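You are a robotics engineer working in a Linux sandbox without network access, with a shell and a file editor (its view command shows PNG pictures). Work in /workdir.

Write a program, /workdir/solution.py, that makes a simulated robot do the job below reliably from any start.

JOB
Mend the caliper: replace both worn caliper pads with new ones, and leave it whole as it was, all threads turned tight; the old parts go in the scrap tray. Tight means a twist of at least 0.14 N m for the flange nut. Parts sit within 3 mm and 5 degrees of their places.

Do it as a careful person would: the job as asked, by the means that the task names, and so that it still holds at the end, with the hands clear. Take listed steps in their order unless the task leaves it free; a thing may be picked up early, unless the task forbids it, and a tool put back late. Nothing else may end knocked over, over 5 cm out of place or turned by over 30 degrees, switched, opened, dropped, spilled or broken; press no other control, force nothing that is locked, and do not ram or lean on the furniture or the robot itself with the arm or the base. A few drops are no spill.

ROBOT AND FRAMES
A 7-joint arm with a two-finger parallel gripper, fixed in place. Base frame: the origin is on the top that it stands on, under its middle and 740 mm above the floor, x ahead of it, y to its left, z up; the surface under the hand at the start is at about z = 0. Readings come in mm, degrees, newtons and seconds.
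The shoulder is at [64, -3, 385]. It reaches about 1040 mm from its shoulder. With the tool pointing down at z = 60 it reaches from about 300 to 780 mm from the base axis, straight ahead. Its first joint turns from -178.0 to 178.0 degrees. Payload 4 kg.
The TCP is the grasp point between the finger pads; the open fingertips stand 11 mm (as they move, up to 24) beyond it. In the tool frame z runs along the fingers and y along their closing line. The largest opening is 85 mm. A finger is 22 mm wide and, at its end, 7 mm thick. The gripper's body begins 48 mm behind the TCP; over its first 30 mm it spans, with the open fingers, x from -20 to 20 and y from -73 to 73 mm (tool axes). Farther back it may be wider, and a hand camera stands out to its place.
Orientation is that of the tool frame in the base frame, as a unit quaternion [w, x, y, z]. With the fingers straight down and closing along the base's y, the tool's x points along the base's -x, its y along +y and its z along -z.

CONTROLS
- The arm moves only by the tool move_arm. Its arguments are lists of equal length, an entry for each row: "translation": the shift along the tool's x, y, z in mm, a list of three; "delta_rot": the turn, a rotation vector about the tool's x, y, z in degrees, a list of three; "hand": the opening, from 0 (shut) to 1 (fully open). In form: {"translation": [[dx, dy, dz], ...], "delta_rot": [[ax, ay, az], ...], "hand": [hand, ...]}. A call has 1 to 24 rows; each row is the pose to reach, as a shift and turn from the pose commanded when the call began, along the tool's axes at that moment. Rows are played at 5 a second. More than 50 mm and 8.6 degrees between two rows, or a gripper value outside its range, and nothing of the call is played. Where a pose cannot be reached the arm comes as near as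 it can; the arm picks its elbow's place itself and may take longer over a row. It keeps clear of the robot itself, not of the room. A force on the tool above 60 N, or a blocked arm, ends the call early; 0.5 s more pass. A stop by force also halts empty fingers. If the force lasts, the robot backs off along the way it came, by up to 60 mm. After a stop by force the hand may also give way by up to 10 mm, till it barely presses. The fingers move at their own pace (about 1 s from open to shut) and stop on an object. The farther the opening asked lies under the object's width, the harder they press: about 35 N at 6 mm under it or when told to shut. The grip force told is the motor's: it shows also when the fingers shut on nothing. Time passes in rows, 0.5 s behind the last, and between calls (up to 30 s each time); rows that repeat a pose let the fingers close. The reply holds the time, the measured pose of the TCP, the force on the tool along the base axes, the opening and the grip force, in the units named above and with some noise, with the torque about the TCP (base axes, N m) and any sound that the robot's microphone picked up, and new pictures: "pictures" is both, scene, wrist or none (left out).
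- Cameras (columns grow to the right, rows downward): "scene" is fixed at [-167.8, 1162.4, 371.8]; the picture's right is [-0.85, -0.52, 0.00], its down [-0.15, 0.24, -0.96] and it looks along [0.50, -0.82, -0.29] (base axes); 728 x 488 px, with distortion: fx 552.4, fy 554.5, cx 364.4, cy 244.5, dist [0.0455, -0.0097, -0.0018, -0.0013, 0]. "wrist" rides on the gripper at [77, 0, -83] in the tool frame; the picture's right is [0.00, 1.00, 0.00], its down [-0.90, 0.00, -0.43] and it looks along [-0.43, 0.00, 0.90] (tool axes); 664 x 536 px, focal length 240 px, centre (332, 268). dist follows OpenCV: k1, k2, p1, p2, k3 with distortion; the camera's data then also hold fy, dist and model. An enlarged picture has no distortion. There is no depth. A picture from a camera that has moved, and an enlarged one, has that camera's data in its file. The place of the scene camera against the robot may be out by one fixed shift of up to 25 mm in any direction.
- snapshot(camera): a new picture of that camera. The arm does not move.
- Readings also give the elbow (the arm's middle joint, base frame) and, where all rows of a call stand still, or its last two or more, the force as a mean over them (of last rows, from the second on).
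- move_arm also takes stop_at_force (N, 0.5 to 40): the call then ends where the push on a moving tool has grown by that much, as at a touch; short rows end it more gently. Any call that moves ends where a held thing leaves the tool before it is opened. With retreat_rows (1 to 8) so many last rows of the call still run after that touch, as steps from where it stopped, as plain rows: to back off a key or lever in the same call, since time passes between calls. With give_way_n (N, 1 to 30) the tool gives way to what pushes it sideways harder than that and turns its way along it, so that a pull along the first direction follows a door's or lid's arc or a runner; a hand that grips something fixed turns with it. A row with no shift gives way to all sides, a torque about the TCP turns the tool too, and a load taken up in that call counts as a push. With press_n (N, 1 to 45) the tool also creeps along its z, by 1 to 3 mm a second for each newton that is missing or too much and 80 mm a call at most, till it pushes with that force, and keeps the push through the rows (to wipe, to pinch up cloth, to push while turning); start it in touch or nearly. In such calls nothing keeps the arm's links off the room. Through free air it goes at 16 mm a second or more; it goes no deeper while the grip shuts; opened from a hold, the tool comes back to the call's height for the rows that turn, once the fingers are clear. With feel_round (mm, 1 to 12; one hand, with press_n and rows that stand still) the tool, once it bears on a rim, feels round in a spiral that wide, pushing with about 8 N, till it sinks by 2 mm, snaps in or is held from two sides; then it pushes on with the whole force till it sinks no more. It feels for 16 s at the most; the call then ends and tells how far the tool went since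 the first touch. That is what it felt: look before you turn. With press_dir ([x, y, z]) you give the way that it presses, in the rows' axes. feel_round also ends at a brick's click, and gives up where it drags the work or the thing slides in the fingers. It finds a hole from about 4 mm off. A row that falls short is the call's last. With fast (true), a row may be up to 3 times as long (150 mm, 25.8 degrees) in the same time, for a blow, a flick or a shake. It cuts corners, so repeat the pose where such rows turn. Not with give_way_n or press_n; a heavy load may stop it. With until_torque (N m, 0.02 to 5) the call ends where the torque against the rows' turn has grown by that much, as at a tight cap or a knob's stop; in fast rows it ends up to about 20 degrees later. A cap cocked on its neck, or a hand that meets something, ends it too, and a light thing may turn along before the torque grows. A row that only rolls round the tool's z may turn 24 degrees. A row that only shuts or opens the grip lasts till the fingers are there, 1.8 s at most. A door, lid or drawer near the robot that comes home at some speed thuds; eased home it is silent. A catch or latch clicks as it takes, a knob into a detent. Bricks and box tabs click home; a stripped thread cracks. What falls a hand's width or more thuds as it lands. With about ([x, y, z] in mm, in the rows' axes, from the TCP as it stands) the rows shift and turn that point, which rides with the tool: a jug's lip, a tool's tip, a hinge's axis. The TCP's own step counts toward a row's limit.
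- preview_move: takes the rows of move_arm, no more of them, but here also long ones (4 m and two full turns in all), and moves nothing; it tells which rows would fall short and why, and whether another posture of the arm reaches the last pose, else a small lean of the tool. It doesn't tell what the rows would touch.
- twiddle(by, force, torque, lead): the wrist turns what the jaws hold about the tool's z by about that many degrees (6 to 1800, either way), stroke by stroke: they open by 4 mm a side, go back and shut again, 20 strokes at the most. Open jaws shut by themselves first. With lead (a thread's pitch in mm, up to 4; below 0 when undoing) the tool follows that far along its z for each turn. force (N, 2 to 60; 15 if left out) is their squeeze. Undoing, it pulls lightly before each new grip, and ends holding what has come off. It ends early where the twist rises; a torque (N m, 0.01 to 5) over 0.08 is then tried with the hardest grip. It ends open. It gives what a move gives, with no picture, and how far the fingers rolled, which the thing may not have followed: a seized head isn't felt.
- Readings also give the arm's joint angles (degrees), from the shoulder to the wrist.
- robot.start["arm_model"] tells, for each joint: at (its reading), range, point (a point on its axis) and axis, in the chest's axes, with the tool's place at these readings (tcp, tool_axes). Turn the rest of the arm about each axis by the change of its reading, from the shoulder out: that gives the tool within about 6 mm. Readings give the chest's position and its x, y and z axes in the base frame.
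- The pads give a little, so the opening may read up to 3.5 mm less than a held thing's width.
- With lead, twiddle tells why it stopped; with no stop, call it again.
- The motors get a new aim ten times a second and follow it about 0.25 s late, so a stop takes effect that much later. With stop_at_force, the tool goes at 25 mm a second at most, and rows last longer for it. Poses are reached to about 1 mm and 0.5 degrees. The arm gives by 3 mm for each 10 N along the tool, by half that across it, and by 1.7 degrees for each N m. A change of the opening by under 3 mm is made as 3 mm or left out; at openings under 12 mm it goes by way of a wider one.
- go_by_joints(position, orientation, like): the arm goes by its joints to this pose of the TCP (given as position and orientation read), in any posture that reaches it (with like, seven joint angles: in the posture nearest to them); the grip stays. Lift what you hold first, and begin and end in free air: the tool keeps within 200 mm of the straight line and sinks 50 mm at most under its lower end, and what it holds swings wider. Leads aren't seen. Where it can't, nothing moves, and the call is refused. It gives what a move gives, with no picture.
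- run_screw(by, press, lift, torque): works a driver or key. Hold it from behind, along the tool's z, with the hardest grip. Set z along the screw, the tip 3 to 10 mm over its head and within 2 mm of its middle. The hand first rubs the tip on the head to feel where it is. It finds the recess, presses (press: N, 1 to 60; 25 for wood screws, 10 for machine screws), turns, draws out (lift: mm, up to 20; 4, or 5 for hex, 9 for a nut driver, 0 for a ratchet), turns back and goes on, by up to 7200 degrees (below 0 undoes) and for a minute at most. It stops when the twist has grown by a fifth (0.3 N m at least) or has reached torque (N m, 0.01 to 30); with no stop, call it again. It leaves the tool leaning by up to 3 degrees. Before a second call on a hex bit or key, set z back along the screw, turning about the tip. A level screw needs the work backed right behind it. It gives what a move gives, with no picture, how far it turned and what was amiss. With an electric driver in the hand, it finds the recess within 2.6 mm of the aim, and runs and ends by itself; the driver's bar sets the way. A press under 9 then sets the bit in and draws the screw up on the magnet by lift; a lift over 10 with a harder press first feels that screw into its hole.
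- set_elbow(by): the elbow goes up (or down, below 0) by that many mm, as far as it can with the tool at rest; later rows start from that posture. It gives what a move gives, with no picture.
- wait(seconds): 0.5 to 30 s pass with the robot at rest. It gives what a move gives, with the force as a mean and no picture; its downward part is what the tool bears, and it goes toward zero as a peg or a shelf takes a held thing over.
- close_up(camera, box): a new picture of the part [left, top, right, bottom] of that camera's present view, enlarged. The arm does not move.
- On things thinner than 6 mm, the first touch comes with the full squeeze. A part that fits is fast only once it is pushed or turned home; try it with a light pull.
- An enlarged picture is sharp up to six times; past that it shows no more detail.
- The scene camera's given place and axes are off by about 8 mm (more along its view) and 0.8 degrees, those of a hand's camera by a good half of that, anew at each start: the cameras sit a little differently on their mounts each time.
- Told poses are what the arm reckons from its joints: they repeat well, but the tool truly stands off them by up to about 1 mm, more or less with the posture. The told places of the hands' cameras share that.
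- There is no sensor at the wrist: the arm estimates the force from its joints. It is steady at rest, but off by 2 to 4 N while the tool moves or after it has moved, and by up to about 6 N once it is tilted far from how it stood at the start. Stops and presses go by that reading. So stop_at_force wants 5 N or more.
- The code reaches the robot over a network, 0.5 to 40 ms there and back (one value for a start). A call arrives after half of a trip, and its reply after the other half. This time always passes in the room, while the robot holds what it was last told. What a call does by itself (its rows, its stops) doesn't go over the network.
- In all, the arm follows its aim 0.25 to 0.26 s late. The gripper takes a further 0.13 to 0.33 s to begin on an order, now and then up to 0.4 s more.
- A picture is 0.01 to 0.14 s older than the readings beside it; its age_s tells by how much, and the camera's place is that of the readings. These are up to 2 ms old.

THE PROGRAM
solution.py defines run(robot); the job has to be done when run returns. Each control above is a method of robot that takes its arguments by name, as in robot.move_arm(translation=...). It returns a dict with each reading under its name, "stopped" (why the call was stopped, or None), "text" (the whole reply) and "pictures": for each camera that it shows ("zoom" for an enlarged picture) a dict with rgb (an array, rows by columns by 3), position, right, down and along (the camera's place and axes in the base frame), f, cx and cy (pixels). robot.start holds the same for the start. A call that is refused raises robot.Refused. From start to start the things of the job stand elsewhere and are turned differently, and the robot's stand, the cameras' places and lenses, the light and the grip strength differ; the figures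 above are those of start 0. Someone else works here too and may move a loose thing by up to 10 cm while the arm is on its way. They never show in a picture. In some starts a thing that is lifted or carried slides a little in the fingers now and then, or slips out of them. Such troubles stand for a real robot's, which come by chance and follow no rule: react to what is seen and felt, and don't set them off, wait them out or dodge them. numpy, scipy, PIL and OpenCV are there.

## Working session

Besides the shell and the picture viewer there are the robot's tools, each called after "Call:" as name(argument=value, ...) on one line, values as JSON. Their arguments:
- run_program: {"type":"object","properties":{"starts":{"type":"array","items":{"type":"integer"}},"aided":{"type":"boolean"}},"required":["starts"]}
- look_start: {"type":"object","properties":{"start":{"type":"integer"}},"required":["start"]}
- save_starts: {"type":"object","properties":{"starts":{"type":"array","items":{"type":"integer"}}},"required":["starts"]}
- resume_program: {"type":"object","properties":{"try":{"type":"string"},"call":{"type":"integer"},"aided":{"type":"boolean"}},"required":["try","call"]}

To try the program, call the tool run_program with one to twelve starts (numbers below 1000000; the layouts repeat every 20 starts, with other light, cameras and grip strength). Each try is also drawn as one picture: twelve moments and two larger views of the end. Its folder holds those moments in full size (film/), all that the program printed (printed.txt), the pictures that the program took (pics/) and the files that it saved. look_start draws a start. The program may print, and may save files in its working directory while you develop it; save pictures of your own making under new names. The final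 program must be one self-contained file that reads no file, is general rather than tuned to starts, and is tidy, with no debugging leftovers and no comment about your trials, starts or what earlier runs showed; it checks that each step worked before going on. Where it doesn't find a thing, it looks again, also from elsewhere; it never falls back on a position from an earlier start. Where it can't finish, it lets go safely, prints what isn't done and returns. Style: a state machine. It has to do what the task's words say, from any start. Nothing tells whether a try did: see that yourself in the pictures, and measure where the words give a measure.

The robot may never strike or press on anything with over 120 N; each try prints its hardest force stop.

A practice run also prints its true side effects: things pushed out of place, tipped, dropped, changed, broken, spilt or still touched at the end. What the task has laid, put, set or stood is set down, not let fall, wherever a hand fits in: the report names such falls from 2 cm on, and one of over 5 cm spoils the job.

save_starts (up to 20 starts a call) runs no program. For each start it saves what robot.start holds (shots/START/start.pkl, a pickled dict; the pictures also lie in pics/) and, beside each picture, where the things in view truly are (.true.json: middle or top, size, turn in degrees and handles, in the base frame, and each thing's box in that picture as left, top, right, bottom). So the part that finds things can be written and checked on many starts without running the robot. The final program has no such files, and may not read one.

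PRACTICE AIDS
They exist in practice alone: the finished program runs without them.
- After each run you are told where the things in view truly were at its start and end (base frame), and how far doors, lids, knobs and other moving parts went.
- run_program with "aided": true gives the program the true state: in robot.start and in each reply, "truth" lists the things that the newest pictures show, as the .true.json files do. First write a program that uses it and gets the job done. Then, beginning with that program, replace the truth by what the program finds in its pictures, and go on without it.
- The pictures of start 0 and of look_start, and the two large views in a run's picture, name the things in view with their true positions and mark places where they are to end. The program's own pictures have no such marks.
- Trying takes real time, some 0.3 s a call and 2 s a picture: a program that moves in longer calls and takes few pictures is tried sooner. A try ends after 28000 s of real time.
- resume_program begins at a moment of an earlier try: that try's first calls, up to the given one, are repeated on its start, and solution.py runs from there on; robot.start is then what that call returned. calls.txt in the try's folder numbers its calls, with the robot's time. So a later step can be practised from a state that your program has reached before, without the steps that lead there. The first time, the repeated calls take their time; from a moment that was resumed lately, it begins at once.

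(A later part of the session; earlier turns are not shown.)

```bash
cd /workdir && ls && ls src dev && cat build.sh lg.sh && wc -l src/* && ./lg.sh 068_start112 | tail -120
```

```text
__pycache__
build.sh
dev
lg.sh
pics
runs
shots
sm.sh
solution.py
src
start0
dev:
base.py
c1.py
c2.py
c3.py
col2.py
colours.py
core.py
data.py
e1.py
e2.py
e3.py
e4.py
e5.py
e6.py
e7.py
e8.py
ed.py
engine.py
geo.pkl
geo0.py
geo1.py
geo2.py
geo3.py
geo4.py
geo5.py
geo6.py
geo7.py
k1.py
k2.py
k3.py
k4.py
k5.py
k6.py
k7.py
k8.py
k9.py
m1.py
mkresume.py
model0.py
mont.py
prog.py
pv.py
reg.py
s1.py
s2.py
scenes.pkl
sheet.py
starts.py
t1.py
t10.py
t11.py
t12.py
t13.py
t14.py
t15.py
t16.py
t17.py
t18.py
t19.py
t2.py
t20.py
t21.py
t22.py
t23.py
t24.py
t25.py
t26.py
t27.py
t28.py
t29.py
t3.py
t30.py
t4.py
t5.py
t6.py
t7.py
t8.py
t9.py
wrap.py
x1.py
x10.py
x11.py
x12.py
x13.py
x14.py
x2.py
x3.py
x4.py
x5.py
x6.py
x7.py
x8.py
x9.py

src:
a_vision.py
b_robot.py
c_job.py
#!/bin/bash
# build.sh [final]
cd /workdir; cat src/a_vision.py src/b_robot.py src/c_job.py > dev/prog.py
if [ "$1" = final ]; then cp dev/prog.py solution.py; else cat dev/prog.py dev/wrap.py $1 > solution.py; fi
python3 -m py_compile solution.py && awk 'length>120{print "long line " NR}' dev/prog.py; wc -l dev/prog.py
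#!/bin/bash
sed -E 's/ +/ /g; s/\[ /[/g; s/ \]/]/g; s/\. / /g; s/\.\]/]/g; s/-0([] ])/0\1/g' /workdir/runs/$1/log.txt | cut -c1-170
  564 src/a_vision.py
  211 src/b_robot.py
  763 src/c_job.py
 1538 total
384 swung [50 33 -8 99 6 49 -60] [322 380 224 -180]
387 fit nut pic 39 0.71 in hand [-0.5 0 -19 -114.5 17.9 -146] err [0.4 -0.8 1] tilt 180
391 lower short 0.9 lateral [0.3 0.1] hand [100.3 -149.9 26.3 -180 38.1 -0.1] F [1.1, -1.5, 0.4] q [108 69 41 117 32 0 -123]
392 fingers 30.6 30.7 0.1
394 fit nut pic 40 0.75 [112.7 -149.9 10.8 39 0 180] err [0.9 -0.7 -0.6] tilt 180
394 plan [1.8 0.5 3.2 -165 -38 -180] 30.6 seat [112 -150] 0
400 fit nut pic 41 0.71 [112.3 -149.5 10.8 39 0 180] err [0.4 -0.3 -0.6] tilt 180
400 plan [1.8 0.5 3.2 -165 -38 -180] 30.6 seat [112 -150] 0
407 lower short 0.3 lateral [0.3 0.2] hand [100.7 -154.7 26.9 -156.2 37.8 0.2] F [0.0, 0.8, 1.7] q [113 79 55 131 30 -36 -104]
409 fingers 0 21.6 44.3
410 plan HELD [1.8 0.5 3.2 -165 -38 -180] 30.6 seat [112 -150] 0
414 fit nut pic 42 0.77 in hand [-0.6 0 -19.9 -161.3 36.3 -168.6] err [0.3 -0.3 0.5] tilt 179
419 lower short 4.9 lateral [-0.4 0.1] hand [102.6 -158.9 31 -135.5 37 -0.3] F [1.1, 1.3, 2.3] q [101 79 55 138 28 -62 -75]
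423 fit nut pic 43 0.75 in hand [-0.5 0 -18.6 -161.2 36.4 -168.6] err [0.5 -0.4 0.9] tilt 178
428 lower short 7.2 lateral [-0.4 -0.4] hand [103.2 -158.7 32.4 -134.9 37.7 0.5] F [2.3, -0.1, 0.8] q [101 79 55 138 26 -62 -74]
432 fit nut pic 44 0.75 in hand [-0.5 0 -18.6 -161.2 36.4 -168.6] err [0.8 -1.1 1.4] tilt 178
437 lower short 4.9 lateral [-0.9 0.6] hand [102.7 -157.8 30.1 -135.8 36.3 -0.8] F [2.6, -0.7, 1.6] q [99 78 54 137 28 -61 -73]
441 fit nut pic 45 0.76 in hand [-0.5 0 -18.6 -161.2 36.4 -168.6] err [0.7 -0.8 1.6] tilt 178
446 lower short 4.6 lateral [0.2 -0.9] hand [104.4 -158.2 29.8 -135.2 36.3 -0.2] F [1.8, 0.2, 3.8] q [99 78 54 137 28 -61 -73]
451 fit nut pic 46 0.75 in hand [-0.5 0 -18.6 -161.2 36.4 -168.6] err [0.6 -0.7 0.9] tilt 178
455 lower short 6.9 lateral [0 -0.4] hand [103 -159.8 32 -135.1 37.3 -0.2] F [2.4, 0.3, 2.4] q [99 78 53 138 26 -62 -71]
460 fit nut pic 47 0.75 in hand [-0.5 0 -18.6 -161.3 36.4 -168.6] err [0 -0.6 1.2] tilt 178
464 lower short 6.5 lateral [0 -0.3] hand [104.7 -159.2 31.6 -135.5 37.3 -0.4] F [0.5, -0.8, 3.4] q [99 78 53 138 26 -62 -71]
468 fit nut pic 48 0.76 in hand [-0.5 0 -18.6 -161.2 36.4 -168.6] err [0.2 0 1.6] tilt 178
473 lower short 7.3 lateral [0 -0.3] hand [102.6 -158.1 32.4 -135.3 37.9 0.2] F [2.2, 1.6, 0.9] q [100 77 52 138 24 -61 -70]
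474 !! the flange nut does not go down into its place
474 == RECOVER
476 == INSTALL
476 == PARK
476 plan HELD [2.9 0.8 4.6 -165 -37.9 180] 30.6 seat [112 -150] 0
479 fit nut pic 49 0.75 in hand [-0.5 0 -18.6 -161.2 36.4 -168.6] err [0.4 -0.3 1.9] tilt 178
483 lower short 6.8 lateral [-0.3 0.5] hand [103.3 -157.8 32 -135.1 37.6 0.3] F [1.9, 0.9, -0.9] q [99 77 52 138 24 -60 -70]
488 fit nut pic 50 0.75 in hand [-0.5 0 -18.6 -161.2 36.4 -168.6] err [0.5 -0.9 1.6] tilt 178
492 lower short 6.4 lateral [0 -0.4] hand [103.6 -158.7 31.6 -135.1 37.3 0] F [3.4, 3.2, 1.7] q [98 76 51 138 24 -60 -68]
496 fit nut pic 51 0.72 in hand [-0.4 0 -19 -161.2 36.4 -168.6] err [0.1 -0.8 1.1] tilt 178
501 lower short 7.2 lateral [-0.2 0.2] hand [103.3 -158.3 32.7 -134.9 37.9 0.2] F [1.7, 1.3, 3.8] q [98 76 50 138 23 -61 -68]
505 fit nut pic 52 0.72 in hand [-0.4 0 -19.1 -161.2 36.5 -168.6] err [0.2 -0.7 0.7] tilt 178
510 lower short 6.7 lateral [0.7 -0.1] hand [104.8 -157.5 32.3 -135.4 37.8 -0.4] F [-1.2, 2.2, 6.6] q [97 76 50 138 23 -60 -67]
514 fit nut pic 53 0.70 in hand [-0.3 0 -19.2 -161.2 36.6 -168.5] err [0.3 -1 1.5] tilt 178
519 lower short 6.6 lateral [-1.5 0.1] hand [101.4 -159.5 32.3 -135.1 37.7 -0.1] F [0.7, 0.1, 0.8] q [97 75 49 138 22 -60 -66]
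523 fit nut pic 54 0.71 in hand [-0.2 0 -19.3 -161.2 36.7 -168.5] err [0.1 -0.6 0.6] tilt 178
528 lower short 7.1 lateral [-0.3 0.1] hand [104.2 -159 32.9 -135.2 38 0] F [0.8, 0.5, -0.7] q [96 75 48 138 22 -60 -64]
532 fit nut pic 55 0.68 in hand [-0.1 0 -19.4 -161.2 36.7 -168.5] err [0.1 -0.5 1] tilt 178
537 lower short 7.0 lateral [0.6 0] hand [103 -158 32.9 -134.9 38.1 0.4] F [2.0, 0.3, -1.3] q [97 75 48 138 21 -59 -64]
538 !! PARK: the flange nut does not go down into its place
538 == SET_DOWN
543 swing from [88 39 61 110 139 -57 -148] [76 267 710]
544 elbow [88 39 61 110 139 -57 -148] [73 30 35 109 157 -48 -166] 0.7
546 straightened [92 26 49 127 142 -21 -154] [333 309.9 224 -139.1 18.5 4]
546 !! SET_DOWN: a move was refused: it found no way there; nothing moved
546 == RECOVER
546 swing from [92 26 49 127 142 -21 -154] [63 187 762]
548 straightened [109 35 70 134 103 -22 -120] [332.6 309.8 223.5 -138.2 25.9 7.6]
548 == INSTALL
548 == PARK
548 plan HELD [2.7 0.7 3.8 -165 -38.2 -180] 30.6 seat [112 -150] 0
550 swing from [95 45 74 104 133 -69 -142] [43 303 676]
552 elbow [95 45 74 104 133 -69 -142] [71 29 28 103 163 -52 -171] 0.5
554 straightened [90 22 43 124 154 -22 -164] [331.2 340.2 249.1 -134.9 20.4 3.3]
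554 !! PARK: a move was refused: it found no way there; nothing moved
554 == RECOVER
554 swing from [90 22 43 124 154 -22 -164] [68 162 773]
555 straightened [95 21 44 132 142 -7 -156] [331.4 340.6 248.9 -134.5 28.9 5.4]
555 == INSTALL
555 == PARK
555 plan HELD [2.7 0.7 3.8 -165 -38.2 -180] 30.6 seat [112 -150] 0
556 swing from [111 17 63 127 161 -17 -172] [23 121 786]
556 !! PARK: a move was refused: it found no way there; nothing moved
556 == RECOVER
556 swing from [111 17 63 127 161 -17 -172] [23 121 786]
556 == INSTALL
556 == PARK
556 plan HELD [2.7 0.7 3.8 -165 -38.2 -180] 30.6 seat [112 -150] 0
558 swing from [129 15 83 122 165 -28 -174] [-2 94 790]
559 straightened [141 14 92 133 165 -9 -175] [331.3 340.2 348.4 -133.4 39.5 6.6]
559 !! PARK: a move was refused: it found no way there; nothing moved
559 == RECOVER
559 swing from [141 14 92 133 165 -9 -175] [-14 74 793]
559 == INSTALL
559 == PARK
559 plan HELD [2.7 0.7 3.8 -165 -38.2 -180] 30.6 seat [112 -150] 0
560 swing from [160 16 114 126 164 -21 -172] [-47 55 788]
561 straightened [166 16 118 135 160 -6 -170] [331 340.1 398.4 -131.6 48.2 8.4]
561 !! PARK: a move was refused: it found no way there; nothing moved
561 == RECOVER
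561 swing from [166 16 118 135 160 -6 -170] [-54 43 788]
572 swung [-22 -13 -74 132 28 5 -38] [331 340 398 -131]
572 == INSTALL
572 == PARK
572 plan HELD [2.7 0.7 3.8 -165 -38.2 -180] 30.6 seat [112 -150] 0
575 swing from [-99 -28 -132 91 -22 71 21] [75 205 752]
575 !! PARK: a move was refused: it found no way there; nothing moved
575 == RECOVER
576 elbow [-99 -28 -132 91 -22 71 21] [-113 -24 -155 91 -11 67 10] 0.3
576 swing from [-113 -24 -155 91 -11 67 10] [111 166 769]
576 == INSTALL
576 == PARK
576 plan HELD [2.7 0.7 3.8 -165 -38.2 -180] 30.6 seat [112 -150] 0
578 elbow [-113 -24 -155 91 -11 67 10] [-126 -22 -173 92 -3 66 3] 0.1
581 fit nut pic 56 0.69 in hand [-0.1 0 -20 -161.1 36.8 -168.4] err [-0.3 -0.1 0.8] tilt 176
586 lower short 6.4 lateral [-0.4 -0.1] hand [102.8 -159 32.8 -135 38.2 0.3] F [2.2, 1.4, 2.9] q [-103 -64 -153 136 9 -54 -35]
590 fit nut pic 57 0.70 in hand [0 0 -20.1 -161.1 36.9 -168.4] err [0.1 -0.1 0.2] tilt 177
595 lower short 5.8 lateral [-1 -0.2] hand [102.2 -159.1 32.3 -135.4 37.8 -0.4] F [0.9, 2.3, 2.2] q [-104 -64 -153 136 10 -54 -35]
600 fit nut pic 58 0.67 in hand [0 0 -20.1 -161.1 37 -168.4] err [0.1 -0.9 0.5] tilt 176
604 lower short 6.6 lateral [-0.9 0.2] hand [102.3 -158.7 33.1 -135 38.4 0] F [-1.0, 0.0, 3.1] q [-103 -65 -152 137 10 -55 -36]
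609 fit nut pic 59 0.72 in hand [0 0 -20.1 -161.1 37 -168.3] err [0.5 -0.1 0.1] tilt 176
614 lower short 6.6 lateral [0 0.8] hand [103.8 -157 33.1 -135.2 38.3 -0.1] F [1.7, 0.5, 2.0] q [-102 -65 -152 136 10 -55 -37]
618 fit nut pic 60 0.71 in hand [0.1 0 -20.2 -161.1 37.1 -168.3] err [0.1 -0.6 0.6] tilt 177
618 plan HELD [2.4 0.7 3 -165 -38.6 -180] 30.6 seat [112 -150] 0
621 fit nut pic 61 0.63 in hand [0.1 0 -20.3 -161.1 37.1 -168.3] err [0.2 -0.7 -0.3] tilt 177
626 lower short 6.5 lateral [-0.2 0.5] hand [104 -159 33.2 -134.8 38.4 0.2] F [2.2, 2.6, 2.4] q [-102 -65 -151 136 11 -55 -37]
630 fit nut pic 62 0.67 in hand [0.1 0 -20.3 -161 37.1 -168.3] err [0.5 -0.7 -0.5] tilt 177
635 lower short 4.4 lateral [0.1 -1.2] hand [102.2 -159.6 31.1 -135.4 37 -0.4] F [2.3, 1.2, 0.3] q [-102 -65 -151 136 12 -53 -39]
636 !! PARK: the flange nut does not go down into its place
636 == GIVE_UP
642 swing from [-87 -62 -89 106 118 -83 -129] [27 373 577]
645 elbow [-87 -62 -89 106 118 -83 -129] [-120 -29 -160 108 167 -46 -174] 0.9
646 straightened [-108 -22 -150 125 157 -18 -166] [332.2 310.2 224.4 -140.6 18.2 1.8]
646 !! The hand may not be clear: a move was refused: it found no way there; nothing moved
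646 !! Not done: park (flange nut), undo nut (flange nut), park (pad retainer), scrap (worn pad), scrap (worn pad), install (new pad), install (new pad), install (pad ret
```

```bash
cd /workdir && cat src/b_robot.py && ./lg.sh 068_start112 | head -70
```

```text
# ------------------------------------------------------------------------------------------------------ the robot

FLIP = np.diag([-1.0, 1.0, -1.0, 1.0])
FULL_OPENING, ROWS_PER_CALL, STROKE = 85.0, 24, 239.0
TRAVEL_LEVEL, SWING_DIP = 140.0, 50.0


def bearing(place):
    return np.degrees(np.arctan2(place[1, 3], place[0, 3] - 60))


def wrist_angle(hand):
    """About where the arm's last joint stands when the hand has this pose."""
    return wrap(yaw_of(hand) + 180 - bearing(hand))


def strain(hand):
    """How awkward a pose is for the arm: by the turn of its wrist, and by a hand that leans away from it."""
    return abs(wrist_angle(hand)) + 400 * max(hand[:2, 2] @ hand[:2, 3] / norm(hand[:2, 3]), 0)


def lookout(point, height, wrist, aside=50.0):
    """A pose of the hand for looking down at a point, with the TCP so far aside that the camera is over it."""
    place = pose((*point[:2], height))
    return place @ pose(yaw=wrist - 180 + bearing(place)) @ pose((aside, 0, 0))


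class Arm:
    """Moves the hand. Every move is reckoned from where the hand is measured to be."""

    def __init__(self, robot):
        self.robot, self.reading, self.opening = robot, robot.start, FULL_OPENING
        model = robot.start['arm_model']
        shoulder, elbow, wrist = np.array(model['point'])[[1, 3, 5]]
        self.shoulder, self.hand_length = shoulder + robot.start['chest position'], norm(wrist - model['tcp'])
        self.length = norm(elbow - shoulder) + norm(wrist - elbow)

    @property
    def hand(self):
        tool = pose(self.reading['position'])
        tool[:3, :3] = Rotation.from_quat(np.roll(self.reading['orientation'], -1)).as_matrix()
        return tool @ FLIP

    @property
    def gap(self):
        return self.reading['finger_gap']

    def holds(self, width):
        return self.reading['gripper_force'] > 5 and abs(self.gap - width) < 4

    def call(self, control, **arguments):
        """Works a control of the robot, and tells whether a touch that was asked for ended it."""
        try:
            self.reading = getattr(self.robot, control)(**arguments)
        except self.robot.Refused as refusal:
            raise Trouble(f'a move was refused: {refusal}')
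        stopped = self.reading['stopped']
        if stopped and 'as much as was asked' not in stopped:
            raise Trouble(stopped)
        return bool(stopped)

    def _play(self, steps, openings, **options):
        """Plays rows that are given in the hand's frame."""
        steps = FLIP @ np.array(steps) @ FLIP
        self.opening = openings[-1]
        return self.call('move_arm', translation=steps[:, :3, 3].tolist(),
                         delta_rot=Rotation.from_matrix(steps[:, :3, :3]).as_rotvec(degrees=True).tolist(),
                         hand=[opening / FULL_OPENING for opening in openings], **options)

    def _path(self, waypoints, step):
        """Poses in short steps through the waypoints."""
        def unwound(place, near):
            yaw, pitch, roll = Rotation.from_matrix(place[:3, :3]).as_euler('ZYX', degrees=True)
            return np.array([*place[:3, 3], near + wrap(yaw - near), pitch, roll])

        rows = [unwound(self.hand, 0)]
        for waypoint in waypoints:
            start, end = rows[-1], unwound(waypoint, rows[-1][3])
            count = int(max(norm((end - start)[:3]) / step, np.abs(end - start)[3:].sum() / 7.5)) + 1
            rows += list(np.linspace(start, end, count + 1)[1:])
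        return [pose(row[:3], *row[3:]) for row in rows[1:] + rows[-1:]]

    def go(self, *waypoints, opening=None, step=40, **options):
        """Moves through the waypoints, and tells whether a touch ended the move."""
        path, opening = self._path(waypoints, step), self.opening if opening is None else opening
        for first in range(0, len(path), ROWS_PER_CALL):
            steps = [inv(self.hand) @ place for place in path[first:first + ROWS_PER_CALL]]
            if self._play(steps, [opening] * len(steps), **options):
                return True
        if not options and (apart(self.hand, path[-1]) > 8 or lean(self.hand, path[-1]) > 4):
            raise Trouble('the arm fell short of a pose')
        return False

    def travel(self, target, load=(), opening=None):
        """Goes up, across and down, with the fingers and a load over everything. Midway it may change its posture."""
        points = np.vstack([[(0, 0, -25)], *load])
        level = TRAVEL_LEVEL - min((points @ place[2, :3]).min() for place in (self.hand, target, np.eye(4)))
        if self.hand[2, 3] < level - 5:
            self.go(raised(self.hand, level - self.hand[2, 3]))
        self.raise_elbow()
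        above, flipped = raised(target, max(level - target[2, 3], 0)), abs(self.reading['joint angles'][4]) > 110
        leaning, far = max(lean(self.hand), lean(target)) > 10, norm((target - self.hand)[:2, 3]) > 20
        if abs(wrist_angle(target) - wrist_angle(self.hand)) > 60 or (far if leaning else flipped):
            midway = (self.hand + above)[:3, 3] / 2 + (0, 0, SWING_DIP)
            clear_of_post = np.interp(bearing(pose(midway)), (45, 65), (380, 500))
            midway[:2] *= np.clip(norm(midway[:2]), clear_of_post, 600) / norm(midway[:2])
            first, second = (lookout(midway, midway[2], wrist_angle(place), 0) for place in (self.hand, target))
            self.go(raised(self.hand, SWING_DIP) if flipped else first)
            self.swing(second)
        self.go(above, target, opening=opening)

    def raise_elbow(self):
        """Brings the elbow back up when turning the wrist has swung it aside."""
        if abs(self.reading['joint angles'][2]) > 30 and lean(self.hand) < 10:
            self.call('set_elbow', by=250)

    def straighten_wrist(self):
        """Leans the hand about the TCP till it is nearly in line with the forearm."""
        self.raise_elbow()
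        forearm = apply(inv(self.hand), self.reading['elbow']) - (0, 0, self.hand_length)
        bend = Rotation.align_vectors([forearm], [(0, 0, 1)])[0].as_rotvec(degrees=True)
        self.go(self.hand @ nudge([0, 0, 0, *0.4 * bend]))

    def swing(self, target):
        """Goes by the joints to a pose in free air, with the wrist unflipped and the elbow away from the post."""
        if self.reading['joint angles'][5] < -20:
            self.straighten_wrist()  # bent back, it would sweep too wide
        tool = target @ FLIP
        orientation = np.roll(Rotation.from_matrix(tool[:3, :3]).as_quat(), 1)
        self.call('go_by_joints', position=tool[:3, 3].tolist(), orientation=orientation.tolist(),
                  like=[float(bearing(target)) - 10, 30, -15, 100, 0, 55, float(wrist_angle(target))])

    def round_post(self):
        """Brings a hand that is far round to the left forward at arm's length, so that the elbow clears the post."""
        if bearing(self.hand) > 72:
            outward = self.hand
            outward[:2, 3] *= 600 / norm(outward[:2, 3])
            self.go(outward, pose(yaw=62 - bearing(outward)) @ outward)

    def reaches(self, target):
        """Whether the arm can hold the hand at a pose, and lift it from there."""
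        x, y, z = (apply(target, (0, 0, self.hand_length)) - self.shoulder) / self.length
        return norm((x, y, max(z, 0))) > 0.36 and norm((x, y, z)) < 0.98

    def lower(self, target, depth=0.0, beyond=0.0):
        """Comes straight down on a pose whose last stretch leads into something; tells how far above it that ended."""
        for height in (12, 4):
            above = raised(target, depth + height)
            if self.hand[2, 3] > above[2, 3] - 2 and self.go(above, step=10, stop_at_force=15):
                return self.hand[2, 3] - target[2, 3]
        last = np.inf
        while self.go(raised(target, -beyond), step=2.5, stop_at_force=8):
            short = self.hand[2, 3] - target[2, 3]
            if short < 2 or short > last - 1:
                break
            last = short
        return self.hand[2, 3] - target[2, 3]

    def pull(self, height):
        """Lifts slowly, and tells whether what is held came along freely."""
        target = raised(self.hand, height)
        return any(not self.go(target, step=4, stop_at_force=12) for _ in range(2))

    def set_fingers(self, opening):
        self._play([np.eye(4)] * 2, [opening] * 2)

    def screw(self, angle, dwell=0.0):
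        """Turns a held nut down its thread (up, below 0), and keeps up the twist for some seconds."""
        self._play([pose((0, 0, -angle / 360 * THREAD_PITCH), -angle)] * 2, [0, 0])
        if dwell:
            self.call('wait', seconds=dwell)

    def stroke(self, way, opening):
        """Takes a nut, turns it along its thread (1 tightens, -1 undoes), lets go and turns back."""
        angles = np.linspace(0, way * STROKE, 11)
        forth = [pose((0, 0, -angle / 360 * THREAD_PITCH), -angle) for angle in (*angles, angles[-1])]
        back = [forth[-1] @ pose(yaw=angle) for angle in (*angles, angles[-1])]
        self._play(forth + back, [0] * len(forth) + [opening] * len(back))


class Eye:
    """Takes pictures with the hand camera."""

    def __init__(self, arm):
        self.arm, self.first = arm, arm.robot.snapshot(camera='wrist')['pictures']['wrist']
        self.told, self.mount = inv(arm.hand) @ camera_pose(self.first), np.eye(4)
        self.size = np.array(self.first['rgb'].shape[1::-1])
        width, height = self.size
        grey_palm = self.first['rgb'][height - 36:height - 6, width // 2 - 60:width // 2 + 60].mean(axis=(0, 1))
        self.white = grey_palm / grey_palm.mean()

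    def view(self, picture):
        hand = camera_pose(picture) @ inv(self.told)
        hand[:3, 3] = self.arm.hand[:3, 3]
        return View(picture, hand @ self.told @ self.mount, self.white, hand, self.arm.gap)

    def whole(self):
        return self.view(self.arm.robot.snapshot(camera='wrist')['pictures']['wrist'])

    def look(self, points, margin=12):
        """An enlarged view of some points and their surroundings."""
        local = apply(inv(self.arm.hand @ self.told @ self.mount), points)
        local = np.vstack([local + (side * margin, side * margin, 0) for side in (-1, 1)])
        pixels = local[:, :2] / local[:, 2:].clip(1) * self.first['f'] + (self.first['cx'], self.first['cy'])
        low, high = pixels.min(axis=0).clip(0, self.size), pixels.max(axis=0).clip(0, self.size)
        half = self.size * max(*(high - low) / self.size, 1 / 6) / 2
        middle = ((low + high) / 2).clip(half, self.size - half)
        box = np.round([*(middle - half), *(middle + half)]).astype(int).tolist()
        return self.view(self.arm.robot.close_up(camera='wrist', box=box)['pictures']['zoom'])
0 == FIND_CALIPER
7 swing from [52 28 -21 70 9 84 58] [185 149 758]
12 swung [63 26 -1 71 0 83 135] [277 446 416 19]
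13 fit caliper pic 1 0.38 [221.5 530.2 12 -0.1 0 0] err [-3.5 0.2 -0.1] tilt 0 <<<<
16 swing from [64 22 -3 72 1 85 134] [135 141 774]
21 swung [72 22 9 72 -3 86 48] [250 433 440 -69]
22 fit caliper pic 3 0.46 [226.6 533.7 12 -0.1 0 0] err [1.6 3.7 -0.1] tilt 0 <<<<
25 swing from [71 22 7 72 -3 86 48] [118 150 774]
30 swung [66 22 0 72 0 86 -45] [250 433 440 -158]
31 fit caliper pic 5 0.36 [229.9 528.2 12 -0.2 0 0] err [4.9 -1.8 -0.1] tilt 0 <<<<
34 swing from [66 23 0 72 0 86 -45] [131 145 773]
39 swung [70 22 6 72 -2 85 -133] [250 434 440 111]
40 fit caliper pic 7 0.41 [224.6 525 12 -0.2 0 0] err [-0.4 -5 -0.1] tilt 0 <<<<
44 fit caliper pic 9 0.47 [224.7 525.1 12 -0.1 0 0] err [-0.3 -4.9 -0.1] tilt 0 <<<<
44 == CALIBRATE
47 swing from [78 39 3 76 -2 64 -137] [121 259 711]
52 swung [78 40 4 76 -3 65 -46] [192 536 265 -153]
55 swing from [76 35 5 85 -3 60 -46] [125 231 730]
60 swung [72 35 0 85 0 60 49] [214 491 265 -58]
63 swing from [69 39 0 76 0 64 49] [161 247 710]
68 swung [65 40 -7 76 5 64 135] [258 514 265 27]
69 mount [-1.6 2.8 2.1 -0.1 -0.1 -0.1] caliper [225.3 529.4 12 -0.1 0 0] white [1.1, 1.0, 0.9]
69 == SURVEY
72 fit tray pic 20 0.44 [0.2 248.8 0 0 0 0] err [0.8 -1.9 0] tilt 0
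72 fit tray pic 21 0.46 [0.2 248.9 0 -0.1 0 0] err [0.8 -1.7 0] tilt 0
75 fit new pic 23 0.58 [-44.7 -230.2 0 0 0 0] err [0.8 -0.8 0] tilt 0
77 fit new pic 25 0.51 [30.2 -230.3 0 0.1 0 0] err [0.7 -0.9 0] tilt 0
77 == UNDO_NUT
79 swing from [68 33 -2 76 1 70 114] [153 212 736]
91 swung [74 34 9 76 -5 71 -96] [250 496 323 149]
92 caliper [0.3 0 0 -0.1]
92 fit nut pic 26 0.62 [0.2 -70.1 87.4 29.8 0 0] err [0.4 -0.7 0.8] tilt 0
97 lower short 0.4 lateral [-0.2 -0.1] hand [0 -70.2 114.6 120.2 -0.1 -0.1] F [0.6, 1.2, -0.2] q [79 45 14 98 -16 39 -117]
192 caliper [-0.3 0 0 0]
192 fit nut pic 27 0.67 [-0.1 -69.9 96.7 89.2 0 0] err [0.1 -1.5 1.1] tilt 0
192 plan [0 0 2.6 150 0 0] 30.0 seat [112 -200] 0
194 elbow [101 49 53 97 -45 58 -92] [84 40 23 96 -20 47 -112] 0.6
195 swing from [86 36 25 93 -17 56 -115] [83 247 725]
201 swung [65 35 -8 92 6 53 -16] [225 460 234 -121]
202 caliper [0.4 0.2 0 0.1]
202 fit nut pic 28 0.49 [0.4 -69.7 95.6 89.6 0 0] err [0.6 -1.3 0] tilt 0
202 plan [0 0 2.6 150 0 0] 30.0 seat [112 -200] 0
208 lower short -0.0 lateral [-0.1 0] hand [0.3 -69.7 122.4 -120 -0.3 0] F [1.7, 0.1, 0.1] q [66 44 -7 97 7 40 -16]
209 fingers 0 16.9 43.5
212 plan HELD [0 0 2.6 150 0 0] 30.0 seat [112 -200] 0
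215 fit nut pic 29 0.68 in hand [0.2 0 -26.2 -150 0.7 0.4] err [0 -0.4 0] tilt 0
220 lower short 0.2 lateral [0.5 0] hand [112.3 -200 26.4 -149.8 0.5 -0.1] F [1.3, -1.4, 1.2] q [49 52 -2 110 5 18 -24]
221 fingers 30.0 29.9 0.1
223 fit nut pic 30 0.73 [112.6 -200.2 0 60.3 0 0] err [-0.3 -0.9 -0.6] tilt 0
223 plan [0 0 6.7 30 -35 0] 30.0 seat [114.7 -204.7] 0
226 swing from [46 30 -4 106 3 44 -23] [208 147 750]
233 swung [44 30 -7 106 5 44 -143] [338 322 214 91]
235 fit nut pic 31 0.75 [112.5 -199.6 0 119.8 0 0] err [-0.5 -0.3 -0.6] tilt 0
235 plan [0 0 6.7 -30 -35 0] 30.0 seat [114.7 -204.7] 0
240 lower short -0.5 lateral [0.3 0.1] hand [112.8 -213.4 26 89.6 -35.3 -0.1] F [1.9, -0.1, 0.7] q [-2 69 -37 130 0 -22 -101]
242 fingers 0 16.9 43.5
243 plan HELD [0 0 6.7 -30 -35 0] 30.0 seat [114.7 -204.7] 0
246 swing from [46 29 -7 105 4 46 -142] [206 141 753]
248 swung [41 30 -13 105 9 46 -121] [332 331 226 118]
256 lower short 4.8 lateral [0.9 1] hand [102.8 -181.6 38.3 120.2 48.8 -0.1] F [2.9, -0.9, -0.4] q [77 72 5 76 29 73 -153]
258 fingers 30 29.9 0.1
261 fingers 0 0.0 34.8
261 == RECOVER
262 fingers 20 20.0 0.0
267 swing from [42 28 -11 103 7 49 -118] [211 129 756]
268 swung [44 28 -9 103 6 50 -112] [337 331 242 122]
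271 swing from [43 26 -8 100 5 54 -112] [199 121 763]
278 swung [40 27 -13 100 7 54 3] [348 330 270 -121]
280 swing from [43 26 -12 100 7 54 3] [197 121 764]
287 swung [43 26 -11 100 6 54 123] [333 339 270 -1]
```

```bash
cd /workdir && sed -n 1,400p src/c_job.py
```

```text
# ------------------------------------------------------------------------------------------------------ the parts

SURE, CERTAIN = 0.3, 0.45  # agreements of a fit


class Grip(NamedTuple):
    place: np.ndarray  # of the hand, in the part's frame
    width: float
    opening: float  # of the fingers on their way to the part
    effort: float  # grips with less are tried first


def grip_at(tips, width, yaw, pitch=0.0, roll=0.0, play=13.0, effort=0.0):
    """A grip with the middle of the fingertips at a point of the part."""
    return Grip(pose(tips, yaw, pitch, roll) @ pose((0, 0, tip_depth(width))), width, width + play, effort)


class Seat(NamedTuple):
    place: np.ndarray
    slack: tuple = LEVEL  # how freely a part sits there
    depth: float = 0.0  # how far it goes in or over something on its way there
    tilt: np.ndarray = np.eye(4)  # its pose from there when it is let go
    effort: float = 0.0  # seats with less are tried first

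    @property
    def entry(self):
        return self.place @ self.tilt

    def turned(self, angle):
        """The same seat for a part that is turned about its own z."""
        return self._replace(place=self.place @ pose(yaw=angle), tilt=pose(yaw=-angle) @ self.tilt @ pose(yaw=angle))


def grounded(shape, place, floor):
    return raised(place, floor - apply(place, shape.corners)[:, 2].min())


def levelled(shape, place, rank=0):
    """The pose of a shape turned about its middle till one of its six sides is up: with rank 0, the uppermost."""
    sides = sorted((way * axis for axis in place[:3, :3].T for way in (-1, 1)), key=itemgetter(2), reverse=True)
    turn = pose(apply(place, shape.middle))
    turn[:3, :3] = Rotation.align_vectors([(0, 0, 1)], [sides[rank]])[0].as_matrix()
    return turn @ pose(-turn[:3, 3]) @ place


def retainer_on(caliper):
    return [(RETAINER, raised(caliper, RETAINER_Z))]


def clearance(points, things):
    return min(shape.distance(apply(inv(place), points)).min() for shape, place in things)


def resting(shape, spot=(0, 0), yaw=0, pitch=0, floor=0):
    """The pose of a shape with its middle over a spot and its lowest corner on a floor."""
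    return grounded(shape, pose((*spot, 0), yaw, pitch) @ pose(-shape.middle), floor)


def floor_seat(shape, spot, yaw=0, pitch=0, tilt=0, floor=0):
    """A seat on a floor, where a part is set down on one edge with a tilt and tips flat."""
    place = resting(shape, spot, yaw, pitch, floor)
    entry = grounded(shape, place @ pose(pitch=tilt), floor)
    return Seat(place, tilt=inv(place) @ entry, effort=15 * (abs(tilt) + abs(pitch)))


# Seats, in the caliper's frame.
STUDS = [Seat(pose((0, s * STUD_Y, NUT_Z + THREAD_TRAVEL)), THREADED, 6) for s in (-1, 1)]
SLOTS = [Seat(pose((s * SLOT_X, 0, SLOT_Z), 90 + 90 * s), SEATED, 46) for s in (-1, 1)]
BRIDGE = Seat(pose((0, 0, RETAINER_Z)), SEATED, 23)
NUT_PARKS = [floor_seat(NUT, (112, y)) for y in (-100, -150, -200, -250)]
NUT_PARKS += [floor_seat(NUT, (112, y), yaw, pitch, tilt) for pitch, tilt in ((0, 45), (105, 0), (180, 0))
              for yaw in (0, 90, 180, 270) for y in (-150, -200, -250)]
RETAINER_PARKS = [floor_seat(RETAINER, spot, tilt=tilt) for tilt in (0, 38, -38)
                  for spot in ((120, 21), (120, -270), (-88, 0))]
WORN_PARKS, NEW_PARKS = ([floor_seat(pad, (112, y), 90 * side, 90 * side, -tilt * side) for tilt in (0, 40)
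                          for y in (-240, -280, -320) for side in (1, -1)] for pad in (WORN_PAD, NEW_PAD))
SET_DOWN_SPOTS = [(112, -280, 0), (112, -180, 0), (120, 20, 0), (-190, 60, 0)]
# These are in the tray's frame, turned so that x points toward the caliper: on its floor, or on the other pad.
TRAY_SEATS = [floor_seat(WORN_PAD, (x, 0), 90 - 90 * side, 90 * side, -tilt * side, floor)._replace(slack=slack)
              for floor, slack in ((TRAY_FLOOR, LEVEL), (TRAY_FLOOR + 10, LOOSE))
              for tilt in (21, 36, 51) for x in (-38, 34, 42) for side in (1, -1)]


class Kind(NamedTuple):
    name: str
    shape: Shape
    period: int  # the turn about z that leaves it as it was
    lookalikes: tuple  # turns about z that change its looks only a little
    fallen: float  # the pitch at which it lies after a fall
    seats: list
    parks: list
    grips: list
    reach: float = 4  # how far its edges are sought from where they should be
    held_slack: tuple = GRIPPED
    distinct: float = SURE  # the agreement that it takes to tell it from the caliper


FLAT_GRIPS = [grip_at((0, 0, 2.6), NUT_FLATS, yaw) for yaw in range(30, 360, 60)]
CORNER_GRIPS = [grip_at((0, 0, 2.6), NUT_FLATS + 2, yaw, effort=250) for yaw in range(0, 360, 15) if yaw % 60 != 30]
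LEANING_GRIPS = [grip_at((0, 0, 6.7), NUT_FLATS, yaw, pitch, effort=600)
                 for yaw in range(30, 360, 60) for pitch in (35, -35)]
FLANGE_GRIPS = [grip_at(apply(pose((0, 0, 0.8), yaw, pitch), (0, 0, -3)), NUT_FLANGE, yaw, pitch, play=9,
                        effort=700 if yaw % 60 else 300)
                for yaw in range(0, 360, 15) for pitch in (68, -68, 105, -105, 142, -142)]
END_GRIPS = [grip_at((0, 0, NUT_HEIGHT / 2), NUT_HEIGHT, yaw, roll=roll, play=10, effort=800)
             for yaw in range(0, 360, 30) for roll in (90, -90)]
NUT_GRIPS = FLAT_GRIPS + CORNER_GRIPS + LEANING_GRIPS + FLANGE_GRIPS + END_GRIPS
BAR_GRIPS = [grip_at((0, 29 * side, 1.5), RETAINER_WIDTH, -90 * side) for side in (1, -1)]
BAR_GRIPS += [grip_at((0, y, height), RETAINER_WIDTH, yaw, play=play, effort=effort + 4 * abs(y))
              for y in (0, -29, 29, -44, 44) for yaw in (-90, 90)
              for height, play, effort in ((1.5, 13, 400), (3.5, 7, 700))]
BAR_GRIPS += [grip_at((0, y, 3.5), RETAINER_WIDTH, yaw, pitch, effort=800 + 4 * abs(y))
              for y in (0, -29, 29, -55, 55) for yaw in (-90, 90) for pitch in (35, -35)]
BAR_GRIPS += [grip_at((4 * side, y, 4), RETAINER_THICKNESS, yaw, roll=side * yaw, play=play, effort=effort + 4 * abs(y))
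              for y in (0, -29, 29) for yaw in (-90, 90) for side in (1, -1) for play, effort in ((14, 900), (9, 1200))]
FACE_GRIPS = [grip_at((0, 0, 48.7), PAD_THICKNESS, yaw) for yaw in (-90, 90)]
EDGE_GRIPS = [grip_at((depth * side, 0, height), TAB_WIDTH, 90 - 90 * side, -42, effort=effort) for side in (1, -1)
              for depth, height, effort in ((8.2, 54.9, 200), (3.8, 54.9, 500), (-5.6, 53.5, 800))]
BODY_GRIPS = [grip_at((depth * side, y * end, 22), PAD_HEIGHT, yaw, roll=-side * yaw, play=play, effort=effort)
              for side in (1, -1) for end in (1, -1) for yaw in (-90, 90)
              for depth, y, play, effort in ((3, 29, 10, 500), (1, 29, 6, 700), (2, 48, 9, 1000))]
NUTS = Kind('flange nut', NUT, 60, (0, 20, 40), 0, STUDS, NUT_PARKS, NUT_GRIPS, 2, PINCHED, 0.5)
RETAINERS = Kind('pad retainer', RETAINER, 180, (0,), 0, [BRIDGE], RETAINER_PARKS, BAR_GRIPS, 8)
WORN_PADS = Kind('worn pad', WORN_PAD, 360, (0, 180), 90, SLOTS, WORN_PARKS, EDGE_GRIPS + BODY_GRIPS)
NEW_PADS = Kind('new pad', NEW_PAD, 360, (0, 180), 90, SLOTS, NEW_PARKS, FACE_GRIPS + EDGE_GRIPS + BODY_GRIPS)
TRAYS = Kind('scrap tray', TRAY, 180, (0, 90), 0, [], [], [], 8)


class Thread(Enum):
    JAMMED = auto()
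    FREE = auto()
    CAUGHT = auto()
    SNUG = auto()
    TIGHT = auto()


class Part:
    """A loose thing, with where it was last seen and how freely it sits there."""

    def __init__(self, kind):
        self.kind, self.shape, self.place, self.slack = kind, kind.shape, None, LEVEL
        self.thread = Thread.CAUGHT  # for a nut on a stud
        self.failures = []  # the yaws of the hand at which the fingers failed to get hold of it

    @property
    def corners(self):
        return apply(self.place, self.shape.corners)

    @property
    def middle(self):
        return apply(self.place, self.shape.middle)


# -------------------------------------------------------------------------------------------------------- the job

HOVER = 55.0  # the height from which a part is measured before it is gripped
PRISED = 1.3  # how far a seated nut has to force the jaws apart
MOST_STEPS, MOST_TROUBLES = 80, 25


class State(Enum):
    FIND_CALIPER = auto()
    CALIBRATE = auto()
    SURVEY = auto()
    CHOOSE = auto()
    UNDO_NUT = auto()
    PARK = auto()
    SCRAP = auto()
    INSTALL = auto()
    RUN_DOWN_NUT = auto()
    SEAT_NUT = auto()
    TIGHTEN_NUT = auto()
    INSPECT = auto()
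    SET_DOWN = auto()
    RECOVER = auto()
    GIVE_UP = auto()
    DONE = auto()


class Job:
    """The state machine. Each state is the method of its name, which returns the next state or raises Trouble."""

    def __init__(self, robot):
        self.arm = Arm(robot)
        self.eye = Eye(self.arm)
        self.caliper, self.calibrated = None, False
        self.tray, self.retainer, self.stands = Part(TRAYS), Part(RETAINERS), []
        self.nuts, self.worn, self.new = ([Part(kind), Part(kind)] for kind in (NUTS, WORN_PADS, NEW_PADS))
        self.part = None  # the one being worked on
        self.grip = self.in_hand = None  # how it is held, and its pose in the hand's frame
        self.steps = self.troubles = 0

    def run(self):
        state = State.FIND_CALIPER
        while state is not State.DONE:
            try:
                state = getattr(self, state.name.lower())()
            except Trouble as trouble:
                print(f'{state.name}: {trouble}')
                self.troubles += 1
                if self.troubles >= MOST_TROUBLES:
                    state = State.GIVE_UP
                else:
                    state = State.SET_DOWN if self.grip and isinstance(trouble, NoWay) else State.RECOVER

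    # What is where

    @property
    def board(self):
        return self.caliper[2, 3]

    def others(self, part):
        """The other parts whose places are known."""
        parts = (self.tray, self.retainer, *self.nuts, *self.worn, *self.new)
        return [other for other in parts if other is not part and other.place is not None]

    def things(self, without=None):
        """The shapes and poses of everything that is known."""
        return [(CALIPER, self.caliper)] + self.stands + [(part.shape, part.place) for part in self.others(without)]

    def held(self, part):
        return part is self.part and self.grip is not None

    def seated(self, part, seat):
        """Whether a part is in a seat of the caliper. A nut is at any height on its stud."""
        offset = inv(self.caliper @ seat.place) @ part.place
        aside, height, turn = norm(offset[:2, 3]), offset[2, 3], wrap(yaw_of(offset), part.kind.period)
        if part.kind is NUTS:
            home = aside < 5 and -THREAD_TRAVEL - 3 < height < 5
        else:
            home = aside < 4 and abs(height) < 2.5 and abs(turn) < 5
        return home and lean(offset) < 6 and not self.held(part)

    def fitted(self, part):
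        return any(self.seated(part, seat) for seat in part.kind.seats)

    def free_seats(self, part):
        return [seat for seat in part.kind.seats if not any(self.seated(other, seat) for other in self.others(part))]

    def on_caliper(self, part):
        return self.held(part) or (np.abs(apply(inv(self.caliper), part.middle)[:2]) < (60, 100)).all()

    def scrapped(self, pad):
        return not self.held(pad) and (np.abs(apply(inv(self.tray.place), pad.corners)) < (88, 93, 45)).all()

    def room(self, points, part):
        """By how much some points keep clear of everything but one part."""
        return clearance(points, self.things(part) + [(BOARD, self.caliper), (LEAFLET, self.caliper)])

    def possible(self, part, place):
        """Whether a part could have a pose: on top of something, and with nothing else there."""
        points = apply(place, part.shape.skin)
        twins = [other for other in self.others(part) if other.kind is part.kind and apart(place, other.place) < 12]
        borne = clearance(points, self.things(part) + [(BOARD, self.caliper)]) < BOARD_TOP + 1
        return borne and not twins and self.room(points, part) > -6

    def landed(self, part, place):
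        """A pose of a part, brought down on the tray's floor, the board or the bench."""
        middle, floor = apply(place, part.shape.middle), self.board
        if BOARD.distance(apply(inv(self.caliper), [middle]) * (1, 1, 0)) > 0.1:
            floor -= BOARD_TOP
        elif self.tray in self.others(part) and (np.abs(apply(inv(self.tray.place), middle)[:2]) < 85).all():
            floor += TRAY_FLOOR
        return grounded(part.shape, place, floor)

    def tumbled(self, part, places):
        """Some poses of a part, each landed on all its six sides."""
        return [self.landed(part, levelled(part.shape, place, rank)) for place in places for rank in range(6)]

    def thread_left(self, nut):
        """How far a nut on a stud stands above the retainer."""
        return apply(inv(self.caliper), nut.place[:3, 3])[2] - NUT_Z

    # Looking

    def measure(self, part, guess, slack, anew=False):
        """Fits a part to an enlarged view, near a guess or from a rough one: the agreement, its pose and the slack."""
        view = self.eye.look(apply(guess, part.shape.corners))
        if slack is THREADED:
            caliper = self.caliper_in(view)
            stud = min((caliper @ seat.place for seat in STUDS), key=lambda place: apart(place, guess))
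            guess = pose((*stud[:2, 3], guess[2, 3]), yaw_of(guess))
        guesses = [guess @ pose(yaw=turn) for turn in (part.kind.lookalikes if anew or part.kind is NUTS else (0,))]
        if slack is LEVEL:
            guesses = [self.landed(part, guess) for guess in guesses]
        elif slack is LOOSE and anew:
            guesses = self.tumbled(part, guesses)
        reach = 8 if anew and slack in (LEVEL, LOOSE) else part.kind.reach
        return *best_fit(part.shape, guesses, [view], slack, reach, self.things(part)), slack

    def caliper_in(self, view):
        """The caliper as seen from the present posture of the arm, which is what counts for a close fit."""
        return fit(CALIPER, self.caliper, [view], CLAMPED, 4, self.things()[1:])

    def sight(self, part):
        """Measures a part near where it was, and tells whether it is there."""
        if part.place is None:
            return False
        score, place, slack = self.measure(part, part.place, part.slack)
        if score > SURE:
            part.place, part.slack = place, slack
        return score > SURE

    def search(self, part):
        """Measures a part at the likely places in view: upright, in its free seats, and fallen."""
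        view, kind, others = self.eye.whole(), part.kind, self.things(part)

        def in_view(place):
            return self.possible(part, place) and view.shows(apply(place, kind.shape.skin), others).mean() > 0.3

        def by_outline(pitch, slack):
            postures = [resting(kind.shape, (0, 0), yaw, pitch) for yaw in range(0, kind.period, 4)]
            for place in islice(filter(in_view, likely_places(view, kind.shape, postures, self.caliper)), 3):
                yield self.measure(part, place, slack, anew=True)

        yield from by_outline(0, LEVEL)
        if part.place is not None:
            for seat in self.free_seats(part):
                yield self.measure(part, self.caliper @ seat.place, seat.slack, anew=True)
            yield from by_outline(kind.fallen, LOOSE)

    def sightings(self, part):
        """Searches from above where a part was, and then from above the whole board."""
        near = [] if part.place is None else [lookout(part.middle, 240, *how) for how in ((20, 120), (110,), (-70,))]
        board = [lookout(apply(self.caliper, (0, y, 0)), height, wrist)
                 for y, height, wrist in ((0, 380, 110), (-200, 300, 20), (180, 300, 20), (0, 300, -70))]
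        for hand in filter(self.arm.reaches, near + board):
            self.travel(hand, FULL_OPENING)
            if part.place is not None:
                yield self.measure(part, part.place, part.slack)
            yield from self.search(part)

    def locate(self, part):
        """Finds a part where it was, or else goes on looking till it is certain or there is nowhere left to look."""
        if self.sight(part):
            return
        best = (SURE, None, None)
        for sighting in self.sightings(part):
            best = max(best, sighting, key=itemgetter(0))
            if best[0] > CERTAIN:
                break
        found, astray = best[0] > SURE, part.place is not None and part is not self.tray
        if found:
            _, part.place, part.slack = best
        if astray and not (found and self.fitted(part)):
            found |= self.study(part, part.middle) or self.study(part, self.caliper[:3, 3])
        if not found:
            raise Trouble(f'the {part.kind.name} is nowhere to be seen')

    def study(self, part, near):
        """Finds from three sides how a part lies, leans or perches, and tells whether it is near a point at all."""
        spot, others, views = np.array([*near[:2], 55]), self.things(part), []
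        within_reach = spot * np.clip(norm(spot), 330, 690) / norm(spot)
        for wrist in (-110, 10, 130):
            self.travel(lookout(within_reach, 220, wrist, -20), FULL_OPENING)
            views.append(self.eye.look([spot], 110))
        likely = likely_poses(views, part.shape, spot, others + [(BOARD, self.caliper), (LEAFLET, self.caliper)])
        guesses = [place for place in likely if self.possible(part, place)][:24] + [part.place]
        guesses += self.tumbled(part, (guesses[0], part.place))
        score, place = best_fit(part.shape, guesses, views, LOOSE, min(2 * part.kind.reach, 8), others)
        if score < part.kind.distinct or not self.possible(part, place):
            return False
        part.place, lying = place, self.landed(part, levelled(part.shape, place))
        part.slack = part.kind.seats[0].slack if self.fitted(part) else SEATED
        if part.shape.travel(place, lying) < 2:
            part.place, part.slack = lying, LEVEL
        return True

    def measure_held(self):
        """Measures how the part sits in the fingers, and tells how far it has slid there."""
        part, hand = self.part, self.arm.hand
        if not self.arm.holds(self.grip.width):
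            raise Trouble(f'the {part.kind.name} has left the fingers')
        view = self.eye.look(apply(hand @ self.in_hand, part.shape.corners))
        pivot, expected = view.hand @ pose((0, 0, -15)), view.hand @ self.in_hand
        best = (SURE, expected)
        slips = [pose(pitch=droop) for droop in (0, 20, -20, 40, -40)]
        slips += [pose((way * shift, 0, 0)) for shift in range(15, 100, 15) for way in (1, -1)]
        for slip in slips:
            guesses = [raised(pivot @ slip @ inv(pivot) @ expected, -drop) for drop in (0, 5, 10)]
            best = max(best, best_fit(part.shape, guesses, [view], part.kind.held_slack, min(part.kind.reach, 4),
                                      self.things(part), pivot), key=itemgetter(0))
            if best[0] > CERTAIN or part.kind is NUTS:
                break
        part.place, self.in_hand = best[1], inv(view.hand) @ best[1]
        return part.shape.travel(expected, part.place)

    # Moving parts

    def travel(self, hand, opening=None):
        """Moves the hand over everything. The fingers go to the opening only if they are empty."""
        if self.grip:
            self.arm.travel(hand, [apply(self.in_hand, self.part.shape.corners)])
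            self.part.place = self.arm.hand @ self.in_hand
        else:
            self.arm.travel(hand, opening=opening)

    def hand_fits(self, hand, grip, part):
```

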